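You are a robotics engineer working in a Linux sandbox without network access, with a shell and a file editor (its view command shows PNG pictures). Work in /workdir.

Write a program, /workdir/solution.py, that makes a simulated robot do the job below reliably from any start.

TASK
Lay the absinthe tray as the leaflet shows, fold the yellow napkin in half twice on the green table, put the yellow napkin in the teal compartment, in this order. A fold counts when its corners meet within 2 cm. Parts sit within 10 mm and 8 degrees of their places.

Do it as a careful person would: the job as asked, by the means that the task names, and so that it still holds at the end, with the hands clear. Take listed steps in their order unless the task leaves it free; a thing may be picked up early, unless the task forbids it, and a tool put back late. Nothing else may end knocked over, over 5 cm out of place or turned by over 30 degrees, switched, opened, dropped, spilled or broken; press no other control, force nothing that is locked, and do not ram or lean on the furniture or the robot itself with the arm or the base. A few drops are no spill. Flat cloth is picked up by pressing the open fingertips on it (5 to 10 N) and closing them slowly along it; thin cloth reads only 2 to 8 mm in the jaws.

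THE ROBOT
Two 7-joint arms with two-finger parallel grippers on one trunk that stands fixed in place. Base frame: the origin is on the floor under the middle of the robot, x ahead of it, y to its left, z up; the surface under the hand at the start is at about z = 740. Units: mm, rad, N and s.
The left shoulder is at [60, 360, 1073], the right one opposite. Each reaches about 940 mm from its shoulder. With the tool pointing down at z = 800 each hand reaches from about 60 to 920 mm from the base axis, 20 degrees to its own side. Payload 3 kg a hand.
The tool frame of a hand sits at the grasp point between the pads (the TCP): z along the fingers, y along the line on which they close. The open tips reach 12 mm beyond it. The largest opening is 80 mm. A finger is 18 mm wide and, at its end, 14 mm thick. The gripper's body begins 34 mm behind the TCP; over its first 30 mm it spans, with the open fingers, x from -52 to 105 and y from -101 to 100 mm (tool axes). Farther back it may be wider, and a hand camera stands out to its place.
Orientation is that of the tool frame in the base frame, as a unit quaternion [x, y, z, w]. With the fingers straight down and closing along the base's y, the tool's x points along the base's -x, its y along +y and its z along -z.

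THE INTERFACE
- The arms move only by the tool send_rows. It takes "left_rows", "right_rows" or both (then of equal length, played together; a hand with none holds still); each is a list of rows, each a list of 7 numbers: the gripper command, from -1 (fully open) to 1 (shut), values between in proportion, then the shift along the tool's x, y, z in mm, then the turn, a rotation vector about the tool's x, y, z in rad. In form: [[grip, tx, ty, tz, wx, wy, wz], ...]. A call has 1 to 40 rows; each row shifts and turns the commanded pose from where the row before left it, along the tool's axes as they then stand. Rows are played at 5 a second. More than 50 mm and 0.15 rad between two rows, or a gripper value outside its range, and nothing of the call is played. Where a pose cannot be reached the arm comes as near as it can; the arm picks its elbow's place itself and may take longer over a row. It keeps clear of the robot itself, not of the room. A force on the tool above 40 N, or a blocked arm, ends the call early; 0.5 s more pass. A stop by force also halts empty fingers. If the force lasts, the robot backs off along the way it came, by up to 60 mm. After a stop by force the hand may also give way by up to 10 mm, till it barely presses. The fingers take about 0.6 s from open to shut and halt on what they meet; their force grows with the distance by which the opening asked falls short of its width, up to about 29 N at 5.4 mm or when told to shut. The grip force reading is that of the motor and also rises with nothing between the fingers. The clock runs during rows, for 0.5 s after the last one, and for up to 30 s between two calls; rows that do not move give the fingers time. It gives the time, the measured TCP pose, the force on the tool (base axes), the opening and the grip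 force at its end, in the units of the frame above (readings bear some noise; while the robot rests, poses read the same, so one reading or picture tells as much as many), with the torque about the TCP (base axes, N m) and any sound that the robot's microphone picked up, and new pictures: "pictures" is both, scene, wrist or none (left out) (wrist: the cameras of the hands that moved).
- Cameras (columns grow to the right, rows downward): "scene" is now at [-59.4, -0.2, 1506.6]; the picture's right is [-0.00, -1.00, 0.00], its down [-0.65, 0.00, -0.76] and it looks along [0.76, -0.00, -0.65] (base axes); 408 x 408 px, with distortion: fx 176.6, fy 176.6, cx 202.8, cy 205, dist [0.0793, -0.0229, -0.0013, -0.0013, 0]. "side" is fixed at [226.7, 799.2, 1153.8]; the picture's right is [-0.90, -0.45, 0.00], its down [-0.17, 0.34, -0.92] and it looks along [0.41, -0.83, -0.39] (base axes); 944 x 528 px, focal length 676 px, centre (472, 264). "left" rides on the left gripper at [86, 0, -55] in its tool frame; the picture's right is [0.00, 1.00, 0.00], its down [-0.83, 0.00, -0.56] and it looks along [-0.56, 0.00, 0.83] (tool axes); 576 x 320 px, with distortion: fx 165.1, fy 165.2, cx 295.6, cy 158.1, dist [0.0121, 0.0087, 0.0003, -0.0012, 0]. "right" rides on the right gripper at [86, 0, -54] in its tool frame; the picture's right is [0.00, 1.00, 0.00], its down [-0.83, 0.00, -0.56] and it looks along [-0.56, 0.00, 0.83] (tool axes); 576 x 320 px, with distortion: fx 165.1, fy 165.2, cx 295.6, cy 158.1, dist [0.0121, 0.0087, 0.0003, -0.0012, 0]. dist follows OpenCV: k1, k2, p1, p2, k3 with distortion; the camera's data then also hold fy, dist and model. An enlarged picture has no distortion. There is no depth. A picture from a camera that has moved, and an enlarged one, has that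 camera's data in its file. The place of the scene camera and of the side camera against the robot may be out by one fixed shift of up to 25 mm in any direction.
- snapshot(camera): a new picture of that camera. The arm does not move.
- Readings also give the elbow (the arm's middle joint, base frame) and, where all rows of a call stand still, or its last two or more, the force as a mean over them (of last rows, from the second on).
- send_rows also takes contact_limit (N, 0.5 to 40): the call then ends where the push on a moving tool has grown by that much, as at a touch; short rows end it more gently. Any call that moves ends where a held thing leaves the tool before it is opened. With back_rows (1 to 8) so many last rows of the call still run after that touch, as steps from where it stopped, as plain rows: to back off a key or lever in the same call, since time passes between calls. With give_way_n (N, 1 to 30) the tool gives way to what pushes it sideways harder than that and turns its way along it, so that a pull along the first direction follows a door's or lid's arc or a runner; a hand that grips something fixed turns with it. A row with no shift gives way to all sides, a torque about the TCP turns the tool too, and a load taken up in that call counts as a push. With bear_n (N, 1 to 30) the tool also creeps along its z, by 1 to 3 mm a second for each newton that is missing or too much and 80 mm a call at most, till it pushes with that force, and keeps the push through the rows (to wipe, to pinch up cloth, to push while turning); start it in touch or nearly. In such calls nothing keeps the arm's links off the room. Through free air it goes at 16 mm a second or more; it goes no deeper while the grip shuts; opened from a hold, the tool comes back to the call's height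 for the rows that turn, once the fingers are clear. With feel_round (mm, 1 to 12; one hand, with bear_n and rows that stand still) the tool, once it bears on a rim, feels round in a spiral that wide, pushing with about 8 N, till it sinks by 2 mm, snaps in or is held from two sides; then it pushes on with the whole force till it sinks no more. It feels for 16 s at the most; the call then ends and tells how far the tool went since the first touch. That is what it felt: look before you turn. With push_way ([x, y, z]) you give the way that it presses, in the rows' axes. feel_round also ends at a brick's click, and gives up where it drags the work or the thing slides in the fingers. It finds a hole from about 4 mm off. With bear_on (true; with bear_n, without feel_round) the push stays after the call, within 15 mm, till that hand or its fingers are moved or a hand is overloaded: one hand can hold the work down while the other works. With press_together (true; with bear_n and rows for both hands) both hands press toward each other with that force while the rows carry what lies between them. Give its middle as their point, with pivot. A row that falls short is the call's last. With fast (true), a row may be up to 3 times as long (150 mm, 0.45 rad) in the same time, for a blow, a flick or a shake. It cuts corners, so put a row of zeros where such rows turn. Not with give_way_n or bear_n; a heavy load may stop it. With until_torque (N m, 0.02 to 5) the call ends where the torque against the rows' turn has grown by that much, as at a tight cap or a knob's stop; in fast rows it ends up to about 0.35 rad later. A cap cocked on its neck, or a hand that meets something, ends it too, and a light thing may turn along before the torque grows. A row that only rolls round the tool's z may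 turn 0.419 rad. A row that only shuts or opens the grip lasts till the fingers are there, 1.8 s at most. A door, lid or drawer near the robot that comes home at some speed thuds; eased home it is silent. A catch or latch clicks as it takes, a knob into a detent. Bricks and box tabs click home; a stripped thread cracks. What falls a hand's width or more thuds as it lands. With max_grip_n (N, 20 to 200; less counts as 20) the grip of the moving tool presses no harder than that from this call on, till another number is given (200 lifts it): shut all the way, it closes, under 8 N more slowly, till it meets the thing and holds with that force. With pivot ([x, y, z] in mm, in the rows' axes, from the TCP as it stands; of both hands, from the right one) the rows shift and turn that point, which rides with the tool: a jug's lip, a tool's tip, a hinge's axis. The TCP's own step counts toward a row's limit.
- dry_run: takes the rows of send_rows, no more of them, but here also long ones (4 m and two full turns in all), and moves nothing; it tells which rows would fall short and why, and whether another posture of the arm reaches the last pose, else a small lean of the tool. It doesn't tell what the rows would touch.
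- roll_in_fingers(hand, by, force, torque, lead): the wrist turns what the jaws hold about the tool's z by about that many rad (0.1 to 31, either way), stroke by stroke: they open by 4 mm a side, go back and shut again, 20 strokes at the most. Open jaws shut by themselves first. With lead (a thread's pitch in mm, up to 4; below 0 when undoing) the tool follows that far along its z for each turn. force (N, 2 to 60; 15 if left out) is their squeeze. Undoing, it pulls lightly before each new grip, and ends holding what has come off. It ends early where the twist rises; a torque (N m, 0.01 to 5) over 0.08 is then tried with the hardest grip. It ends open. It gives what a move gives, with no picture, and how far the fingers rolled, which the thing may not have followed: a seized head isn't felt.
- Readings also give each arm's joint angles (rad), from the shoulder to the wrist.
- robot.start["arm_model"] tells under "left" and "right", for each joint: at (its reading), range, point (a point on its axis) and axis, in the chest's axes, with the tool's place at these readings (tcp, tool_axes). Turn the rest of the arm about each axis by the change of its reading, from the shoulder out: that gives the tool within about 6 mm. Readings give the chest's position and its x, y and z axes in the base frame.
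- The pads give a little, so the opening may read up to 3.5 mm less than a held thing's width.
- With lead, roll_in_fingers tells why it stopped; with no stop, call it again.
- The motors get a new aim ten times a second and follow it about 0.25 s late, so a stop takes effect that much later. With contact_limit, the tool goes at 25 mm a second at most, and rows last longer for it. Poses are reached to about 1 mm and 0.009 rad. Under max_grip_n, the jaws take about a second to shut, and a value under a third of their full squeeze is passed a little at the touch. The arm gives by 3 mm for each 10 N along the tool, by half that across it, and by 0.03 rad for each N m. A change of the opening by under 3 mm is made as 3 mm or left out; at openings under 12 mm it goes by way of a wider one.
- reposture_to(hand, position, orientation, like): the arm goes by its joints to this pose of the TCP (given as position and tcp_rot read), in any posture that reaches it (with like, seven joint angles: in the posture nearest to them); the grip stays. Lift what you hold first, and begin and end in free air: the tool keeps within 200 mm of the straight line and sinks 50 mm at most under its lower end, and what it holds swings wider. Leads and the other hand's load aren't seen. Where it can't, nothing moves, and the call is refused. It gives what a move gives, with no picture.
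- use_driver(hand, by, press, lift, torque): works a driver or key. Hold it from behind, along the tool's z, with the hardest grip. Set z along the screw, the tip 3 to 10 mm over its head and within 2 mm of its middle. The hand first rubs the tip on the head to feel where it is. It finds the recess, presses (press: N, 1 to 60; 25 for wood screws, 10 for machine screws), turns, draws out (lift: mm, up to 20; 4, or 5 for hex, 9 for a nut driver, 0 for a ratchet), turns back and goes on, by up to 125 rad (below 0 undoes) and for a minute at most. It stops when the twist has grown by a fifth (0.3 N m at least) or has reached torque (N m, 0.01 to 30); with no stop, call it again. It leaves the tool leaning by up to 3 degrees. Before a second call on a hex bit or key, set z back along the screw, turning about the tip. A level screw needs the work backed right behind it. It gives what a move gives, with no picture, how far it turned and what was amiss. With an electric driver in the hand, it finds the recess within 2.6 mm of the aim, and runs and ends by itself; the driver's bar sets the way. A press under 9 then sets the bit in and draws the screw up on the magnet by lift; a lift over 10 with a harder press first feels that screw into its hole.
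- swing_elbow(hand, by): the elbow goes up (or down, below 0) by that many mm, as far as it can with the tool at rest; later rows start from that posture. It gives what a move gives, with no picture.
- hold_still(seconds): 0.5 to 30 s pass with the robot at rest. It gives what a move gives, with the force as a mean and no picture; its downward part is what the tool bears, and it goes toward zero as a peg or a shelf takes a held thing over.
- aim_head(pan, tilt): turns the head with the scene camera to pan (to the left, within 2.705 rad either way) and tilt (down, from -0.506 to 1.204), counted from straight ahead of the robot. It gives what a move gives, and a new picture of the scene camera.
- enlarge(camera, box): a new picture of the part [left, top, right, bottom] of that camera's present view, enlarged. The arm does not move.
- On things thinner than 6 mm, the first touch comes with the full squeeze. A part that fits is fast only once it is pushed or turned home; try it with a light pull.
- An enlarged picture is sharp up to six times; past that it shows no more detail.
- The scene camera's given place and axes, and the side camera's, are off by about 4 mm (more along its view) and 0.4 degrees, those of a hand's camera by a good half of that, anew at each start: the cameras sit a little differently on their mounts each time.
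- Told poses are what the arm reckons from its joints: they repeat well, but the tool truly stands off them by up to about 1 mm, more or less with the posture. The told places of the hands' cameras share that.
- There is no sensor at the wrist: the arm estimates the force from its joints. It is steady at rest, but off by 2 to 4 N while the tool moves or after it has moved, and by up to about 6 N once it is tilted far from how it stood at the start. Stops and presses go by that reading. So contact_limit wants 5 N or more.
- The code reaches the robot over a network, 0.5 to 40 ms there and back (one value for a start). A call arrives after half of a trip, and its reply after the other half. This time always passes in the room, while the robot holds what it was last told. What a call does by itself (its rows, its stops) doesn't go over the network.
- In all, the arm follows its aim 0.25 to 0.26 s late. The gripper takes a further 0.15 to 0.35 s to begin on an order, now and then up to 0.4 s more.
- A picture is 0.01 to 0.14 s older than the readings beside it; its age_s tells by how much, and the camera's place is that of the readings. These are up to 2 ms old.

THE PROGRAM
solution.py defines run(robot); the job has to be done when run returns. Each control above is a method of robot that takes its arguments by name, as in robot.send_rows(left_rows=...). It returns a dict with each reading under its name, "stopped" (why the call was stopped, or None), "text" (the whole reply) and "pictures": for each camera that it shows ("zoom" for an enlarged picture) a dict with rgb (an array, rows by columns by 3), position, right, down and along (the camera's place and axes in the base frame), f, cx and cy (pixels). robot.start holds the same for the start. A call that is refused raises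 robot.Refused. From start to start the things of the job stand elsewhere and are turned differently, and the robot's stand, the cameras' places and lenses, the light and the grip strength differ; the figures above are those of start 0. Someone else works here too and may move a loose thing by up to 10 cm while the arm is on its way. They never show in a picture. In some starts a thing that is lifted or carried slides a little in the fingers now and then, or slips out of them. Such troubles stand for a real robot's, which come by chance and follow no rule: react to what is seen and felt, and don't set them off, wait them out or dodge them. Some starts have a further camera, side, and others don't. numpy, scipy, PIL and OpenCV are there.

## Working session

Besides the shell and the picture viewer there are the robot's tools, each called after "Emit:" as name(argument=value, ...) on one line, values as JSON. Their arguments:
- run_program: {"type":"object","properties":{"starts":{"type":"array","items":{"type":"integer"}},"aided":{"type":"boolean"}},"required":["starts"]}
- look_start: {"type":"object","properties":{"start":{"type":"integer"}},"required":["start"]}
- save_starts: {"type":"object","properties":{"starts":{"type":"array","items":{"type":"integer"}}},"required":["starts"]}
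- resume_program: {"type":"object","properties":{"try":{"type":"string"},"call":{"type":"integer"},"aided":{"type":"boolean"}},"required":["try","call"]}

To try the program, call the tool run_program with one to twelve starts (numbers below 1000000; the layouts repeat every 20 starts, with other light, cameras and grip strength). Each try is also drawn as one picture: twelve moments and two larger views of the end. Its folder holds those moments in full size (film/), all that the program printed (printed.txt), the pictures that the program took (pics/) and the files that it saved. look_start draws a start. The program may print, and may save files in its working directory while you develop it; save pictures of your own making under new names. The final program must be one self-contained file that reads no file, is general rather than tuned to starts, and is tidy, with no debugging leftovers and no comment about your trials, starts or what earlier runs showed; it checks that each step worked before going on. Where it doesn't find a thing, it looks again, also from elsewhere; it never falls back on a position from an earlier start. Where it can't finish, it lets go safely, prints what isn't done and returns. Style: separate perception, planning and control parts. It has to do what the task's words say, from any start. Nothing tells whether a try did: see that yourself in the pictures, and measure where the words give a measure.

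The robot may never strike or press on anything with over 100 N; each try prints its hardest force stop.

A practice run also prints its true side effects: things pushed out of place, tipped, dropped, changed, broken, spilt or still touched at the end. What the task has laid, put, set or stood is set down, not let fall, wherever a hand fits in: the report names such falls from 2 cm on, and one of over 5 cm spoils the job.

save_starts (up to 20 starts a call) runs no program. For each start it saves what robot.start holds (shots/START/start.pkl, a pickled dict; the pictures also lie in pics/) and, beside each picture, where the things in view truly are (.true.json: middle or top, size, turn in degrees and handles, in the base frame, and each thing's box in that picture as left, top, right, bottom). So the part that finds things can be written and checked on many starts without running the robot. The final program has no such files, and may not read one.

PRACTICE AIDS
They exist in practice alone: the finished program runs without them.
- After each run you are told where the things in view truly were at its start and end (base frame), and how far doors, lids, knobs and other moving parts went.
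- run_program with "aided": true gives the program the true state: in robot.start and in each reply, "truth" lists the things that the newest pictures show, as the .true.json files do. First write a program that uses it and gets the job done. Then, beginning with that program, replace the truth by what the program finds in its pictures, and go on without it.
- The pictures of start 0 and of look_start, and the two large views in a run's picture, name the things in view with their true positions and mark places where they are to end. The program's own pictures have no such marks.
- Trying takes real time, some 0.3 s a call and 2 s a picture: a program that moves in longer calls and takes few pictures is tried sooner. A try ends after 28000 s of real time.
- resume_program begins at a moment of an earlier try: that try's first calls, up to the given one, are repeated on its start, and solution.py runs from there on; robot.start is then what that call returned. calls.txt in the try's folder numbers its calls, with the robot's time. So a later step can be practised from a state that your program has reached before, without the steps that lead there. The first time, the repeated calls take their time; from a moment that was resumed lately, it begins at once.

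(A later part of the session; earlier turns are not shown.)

View /tmp/m.png

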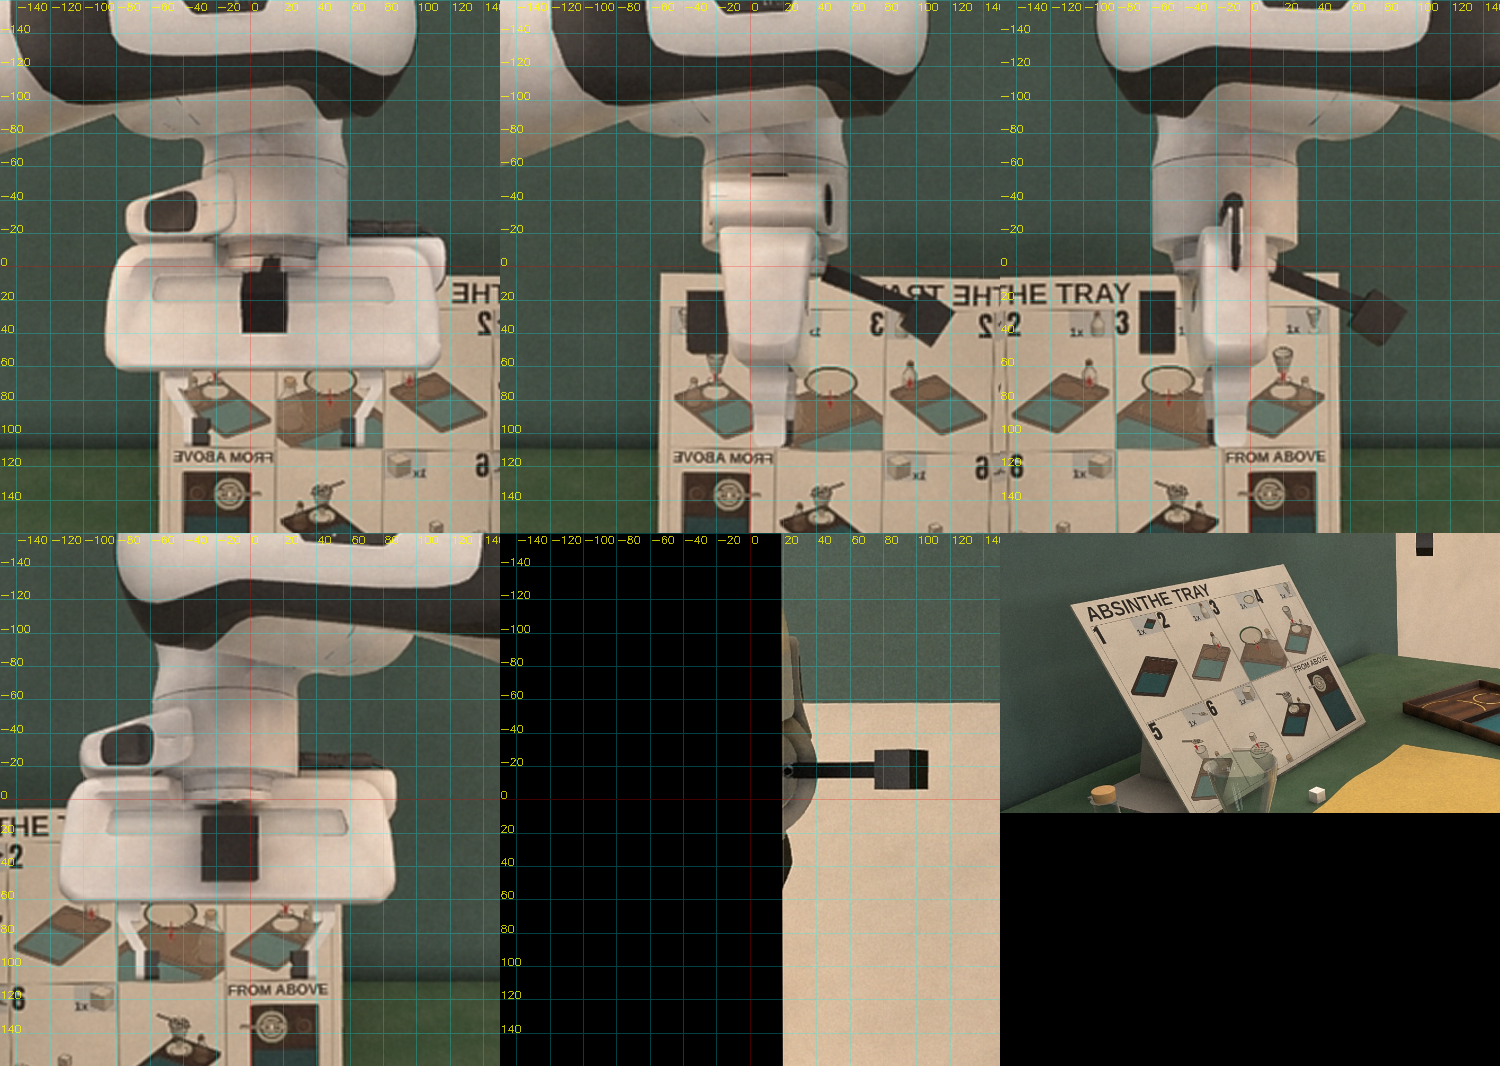

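```bash
cd /workdir; for d in runs/051_*; do echo $d; grep -E "variant|saucer" $d/log.txt; done; grep -h -E "glass (free|down)|spoon (free|40)" runs/051_*/log.txt | head -20; ls runs/051_start0; cat runs/056_start0/printed.txt | head -3 | cut -c1-300
```

```text
runs/051_start0
variant 0
saucer at c[556.0, 222.0, 749.0] y-172.0 t0 z[740.0, 757.0] | tcp [508.0, 222.0, 762.0] o30.3 F[-0.0, -0.0, 2.0]
saucer half c[556.0, 222.0, 749.0] y-172.0 t0 z[740.0, 757.0] | tcp [508.0, 222.0, 762.0] o12.6 F[-1.0, 0.0, 2.0]
saucer shut c[557.0, 223.0, 749.0] y-171.0 t0 z[740.0, 758.0] | tcp [508.0, 222.0, 762.0] o10.4 F[-0.0, -1.0, 4.0]
saucer 25 c[560.0, 223.0, 749.0] y-169.0 t0 z[740.0, 757.0] | tcp [507.0, 222.0, 782.0] o1.5 F[-0.0, -1.0, -1.0]
saucer 70 c[560.0, 223.0, 749.0] y-169.0 t0 z[740.0, 757.0] | tcp [508.0, 222.0, 832.0] o0.0 F[-1.0, -0.0, -1.0]
saucer down c[560.0, 223.0, 749.0] y-169.0 t0 z[740.0, 758.0] | tcp [508.0, 222.0, 770.0] o0.0 F[-0.0, -1.0, 2.0]
saucer open c[561.0, 223.0, 749.0] y-169.0 t0 z[740.0, 757.0] | tcp [508.0, 222.0, 770.0] o30.0 F[0.0, -1.0, 1.0]
saucer free c[561.0, 223.0, 749.0] y-169.0 t0 z[740.0, 757.0] | tcp [507.0, 222.0, 982.0] o30.0 F[-1.0, -1.0, -1.0]
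runs/051_start100
variant 1
saucer at c[556.0, 222.0, 749.0] y-172.0 t0 z[740.0, 757.0] | tcp [506.0, 222.0, 761.0] o29.8 F[1.0, -1.0, 1.0]
saucer half c[556.0, 222.0, 749.0] y-172.0 t0 z[740.0, 757.0] | tcp [506.0, 222.0, 761.0] o11.8 F[1.0, -1.0, 1.0]
saucer shut c[557.0, 222.0, 749.0] y-171.0 t1 z[740.0, 759.0] | tcp [506.0, 221.0, 762.0] o9.1 F[2.0, -1.0, 3.0]
saucer 25 c[553.0, 223.0, 759.0] y-171.0 t17 z[734.0, 784.0] | tcp [505.0, 222.0, 786.0] o6.2 F[2.0, -1.0, 2.0]
saucer 70 c[543.0, 223.0, 787.0] y-169.0 t39 z[742.0, 832.0] | tcp [506.0, 222.0, 831.0] o3.4 F[3.0, -1.0, 0.0]
saucer down c[543.0, 222.0, 770.0] y-169.0 t39 z[725.0, 815.0] | tcp [505.0, 221.0, 814.0] o3.4 F[-0.0, -1.0, 3.0]
saucer open c[550.0, 223.0, 749.0] y-168.0 t0 z[740.0, 757.0] | tcp [505.0, 221.0, 814.0] o29.5 F[-0.0, -1.0, 4.0]
saucer free c[550.0, 223.0, 749.0] y-168.0 t0 z[740.0, 757.0] | tcp [505.0, 223.0, 982.0] o29.5 F[3.0, 1.0, 2.0]
runs/051_start20
variant 4
saucer at c[556.0, 222.0, 749.0] y-172.0 t0 z[740.0, 757.0] | tcp [509.0, 223.0, 758.0] o29.7 F[-0.0, -0.0, 1.0]
saucer half c[559.0, 223.0, 751.0] y-171.0 t3 z[739.0, 762.0] | tcp [510.0, 222.0, 762.0] o11.0 F[-1.0, -1.0, 4.0]
saucer shut c[559.0, 223.0, 751.0] y-171.0 t3 z[739.0, 763.0] | tcp [510.0, 221.0, 763.0] o10.8 F[-1.0, -0.0, 4.0]
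saucer 25 c[556.0, 224.0, 758.0] y-170.0 t16 z[734.0, 782.0] | tcp [508.0, 222.0, 781.0] o7.5 F[1.0, 1.0, 3.0]
saucer 70 c[546.0, 224.0, 784.0] y-168.0 t39 z[738.0, 829.0] | tcp [508.0, 223.0, 824.0] o3.3 F[0.0, 0.0, -0.0]
saucer down c[547.0, 224.0, 770.0] y-168.0 t38 z[725.0, 815.0] | tcp [509.0, 222.0, 810.0] o3.3 F[0.0, -0.0, 0.0]
saucer open c[545.0, 223.0, 749.0] y-167.0 t0 z[740.0, 757.0] | tcp [508.0, 222.0, 810.0] o29.9 F[1.0, -1.0, 1.0]
saucer free c[545.0, 223.0, 749.0] y-167.0 t0 z[740.0, 757.0] | tcp [508.0, 222.0, 976.0] o29.9 F[0.0, 1.0, 1.0]
runs/051_start40
variant 3
saucer at c[556.0, 222.0, 749.0] y-172.0 t0 z[740.0, 757.0] | tcp [511.0, 222.0, 757.0] o30.4 F[-3.0, 1.0, 3.0]
saucer half c[558.0, 222.0, 749.0] y-172.0 t1 z[740.0, 759.0] | tcp [512.0, 222.0, 759.0] o15.4 F[-3.0, -0.0, 4.0]
saucer shut c[558.0, 222.0, 749.0] y-172.0 t1 z[740.0, 759.0] | tcp [512.0, 222.0, 759.0] o15.4 F[-3.0, -0.0, 5.0]
saucer 25 c[557.0, 223.0, 758.0] y-171.0 t16 z[734.0, 782.0] | tcp [511.0, 222.0, 782.0] o9.8 F[-0.0, 0.0, 3.0]
saucer 70 c[540.0, 223.0, 778.0] y-166.0 t49 z[726.0, 831.0] | tcp [511.0, 222.0, 826.0] o3.5 F[1.0, 1.0, -2.0]
saucer down c[541.0, 223.0, 778.0] y-166.0 t49 z[725.0, 830.0] | tcp [511.0, 222.0, 826.0] o3.5 F[1.0, 1.0, -1.0]
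saucer open c[539.0, 223.0, 749.0] y-167.0 t0 z[740.0, 757.0] | tcp [511.0, 222.0, 826.0] o30.4 F[0.0, 1.0, -3.0]
saucer free c[539.0, 223.0, 749.0] y-167.0 t0 z[740.0, 757.0] | tcp [510.0, 222.0, 977.0] o30.4 F[0.0, 1.0, -1.0]
runs/051_start60
variant 2
saucer at c[556.0, 222.0, 749.0] y-172.0 t0 z[740.0, 757.0] | tcp [503.0, 222.0, 762.0] o30.3 F[-0.0, 0.0, 2.0]
saucer half c[556.0, 222.0, 749.0] y-172.0 t0 z[740.0, 757.0] | tcp [503.0, 222.0, 762.0] o12.3 F[-0.0, 0.0, 2.0]
saucer shut c[559.0, 223.0, 749.0] y-171.0 t1 z[740.0, 759.0] | tcp [504.0, 222.0, 763.0] o5.7 F[-1.0, -1.0, 2.0]
saucer 25 c[556.0, 224.0, 758.0] y-170.0 t16 z[733.0, 783.0] | tcp [504.0, 222.0, 786.0] o3.9 F[-0.0, 1.0, 2.0]
saucer 70 c[549.0, 225.0, 792.0] y-169.0 t29 z[753.0, 830.0] | tcp [503.0, 223.0, 830.0] o3.0 F[-0.0, 0.0, -1.0]
saucer down c[551.0, 223.0, 764.0] y-169.0 t27 z[727.0, 801.0] | tcp [504.0, 221.0, 801.0] o3.0 F[-2.0, -0.0, 0.0]
saucer open c[555.0, 224.0, 749.0] y-168.0 t0 z[740.0, 757.0] | tcp [504.0, 222.0, 801.0] o30.0 F[-1.0, -1.0, 0.0]
saucer free c[555.0, 224.0, 749.0] y-168.0 t0 z[740.0, 757.0] | tcp [503.0, 222.0, 980.0] o30.0 F[-1.0, -1.0, 1.0]
runs/051_start80
variant 5
saucer at c[556.0, 222.0, 749.0] y-172.0 t0 z[740.0, 757.0] | tcp [506.0, 222.0, 762.0] o30.3 F[-1.0, 4.0, 1.0]
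saucer half c[558.0, 222.0, 749.0] y-172.0 t0 z[740.0, 757.0] | tcp [507.0, 222.0, 762.0] o12.6 F[-0.0, 3.0, -0.0]
saucer shut c[561.0, 223.0, 749.0] y-171.0 t1 z[740.0, 759.0] | tcp [507.0, 222.0, 763.0] o6.3 F[0.0, 3.0, 1.0]
saucer 25 c[558.0, 225.0, 756.0] y-170.0 t12 z[735.0, 777.0] | tcp [506.0, 223.0, 780.0] o4.8 F[1.0, 2.0, -1.0]
saucer 70 c[552.0, 224.0, 787.0] y-169.0 t29 z[750.0, 825.0] | tcp [506.0, 222.0, 826.0] o3.3 F[0.0, -0.0, -4.0]
saucer down c[553.0, 223.0, 765.0] y-168.0 t28 z[728.0, 801.0] | tcp [507.0, 222.0, 802.0] o3.3 F[1.0, -1.0, 2.0]
saucer open c[559.0, 224.0, 749.0] y-167.0 t0 z[740.0, 757.0] | tcp [506.0, 222.0, 802.0] o30.3 F[1.0, -1.0, 0.0]
saucer free c[559.0, 224.0, 749.0] y-167.0 t0 z[740.0, 757.0] | tcp [506.0, 222.0, 976.0] o30.3 F[1.0, -0.0, -2.0]
glass down c[743.0, 237.0, 803.0] y179.0 t0 z[740.0, 867.0] | tcp [520.0, -1.0, 856.0] o0.0 F[-1.0, 1.0, 1.0]
glass free c[743.0, 237.0, 803.0] y179.0 t0 z[740.0, 867.0] | tcp [520.0, -0.0, 978.0] o79.5 F[-1.0, -0.0, -2.0]
spoon 40 c[488.0, 363.0, 799.0] y-179.0 t0 z[797.0, 802.0] | tcp [448.0, 362.0, 804.0] o9.2 F[-1.0, -1.0, -2.0]
spoon free c[440.0, 60.0, 743.0] y-180.0 t0 z[741.0, 745.0] | tcp [401.0, 60.0, 792.0] o30.3 F[-1.0, -0.0, -1.0]
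spoon 40 c[440.0, 60.0, 783.0] y-180.0 t0 z[781.0, 786.0] | tcp [400.0, 60.0, 793.0] o8.9 F[-1.0, -1.0, -2.0]
spoon free c[440.0, 60.0, 743.0] y-180.0 t0 z[741.0, 745.0] | tcp [399.0, 60.0, 892.0] o30.0 F[-2.0, 0.0, -0.0]
glass down c[521.0, -19.0, 809.0] y-174.0 t14 z[738.0, 881.0] | tcp [521.0, -1.0, 870.0] o4.8 F[2.0, -2.0, -1.0]
glass free c[521.0, -13.0, 804.0] y-172.0 t0 z[741.0, 867.0] | tcp [520.0, 0.0, 980.0] o36.0 F[4.0, -1.0, 3.0]
spoon 40 c[488.0, 364.0, 800.0] y-179.0 t0 z[798.0, 803.0] | tcp [448.0, 363.0, 805.0] o8.9 F[2.0, -1.0, 2.0]
spoon free c[539.0, 111.0, 743.0] y-180.0 t0 z[741.0, 745.0] | tcp [480.0, 109.0, 793.0] o30.0 F[3.0, 1.0, 0.0]
spoon 40 c[540.0, 111.0, 783.0] y180.0 t0 z[780.0, 785.0] | tcp [499.0, 111.0, 794.0] o9.1 F[2.0, -1.0, 2.0]
spoon free c[540.0, 111.0, 743.0] y180.0 t0 z[741.0, 745.0] | tcp [498.0, 111.0, 894.0] o30.0 F[3.0, 1.0, 2.0]
glass down c[522.0, 0.0, 804.0] y-173.0 t0 z[740.0, 868.0] | tcp [521.0, -0.0, 863.0] o72.6 F[1.0, 0.0, -2.0]
glass free c[521.0, 0.0, 804.0] y-173.0 t0 z[741.0, 867.0] | tcp [520.0, 1.0, 982.0] o80.1 F[0.0, 0.0, 2.0]
spoon 40 c[488.0, 363.0, 799.0] y-179.0 t0 z[797.0, 801.0] | tcp [448.0, 362.0, 805.0] o9.2 F[-0.0, 0.0, 0.0]
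spoon free c[521.0, 111.0, 743.0] y-180.0 t0 z[741.0, 745.0] | tcp [480.0, 110.0, 793.0] o30.1 F[0.0, -0.0, 0.0]
spoon 40 c[519.0, 112.0, 783.0] y180.0 t0 z[781.0, 785.0] | tcp [481.0, 111.0, 794.0] o8.8 F[-0.0, -1.0, -0.0]
spoon free c[519.0, 112.0, 743.0] y180.0 t0 z[741.0, 745.0] | tcp [481.0, 111.0, 894.0] o29.9 F[1.0, 0.0, 0.0]
glass down c[520.0, -25.0, 808.0] y-173.0 t8 z[739.0, 876.0] | tcp [520.0, 0.0, 866.0] o4.5 F[-1.0, 1.0, -3.0]
glass free c[520.0, -21.0, 804.0] y-172.0 t0 z[741.0, 867.0] | tcp [520.0, -0.0, 978.0] o35.7 F[-1.0, 1.0, -2.0]
calls.txt
film
film.png
log.txt
pics
printed.txt
solution.py
{'at': [0.30124, 0.12601, 0.07645, 1.90398, -0.01065, 1.11247, 0.38101], 'range': [[-2.86234, 2.86234], [-1.72788, 1.72788], [-2.86234, 2.86234], [0.10472, 3.03687], [-2.86234, 2.86234], [-0.57596, 3.12414], [-3.64774, 2.07694]], 'point': [[60.0, 360.0, 0.0], [60.0, 360.0, 0.0], [97.9, 348.2, 313.5]
```

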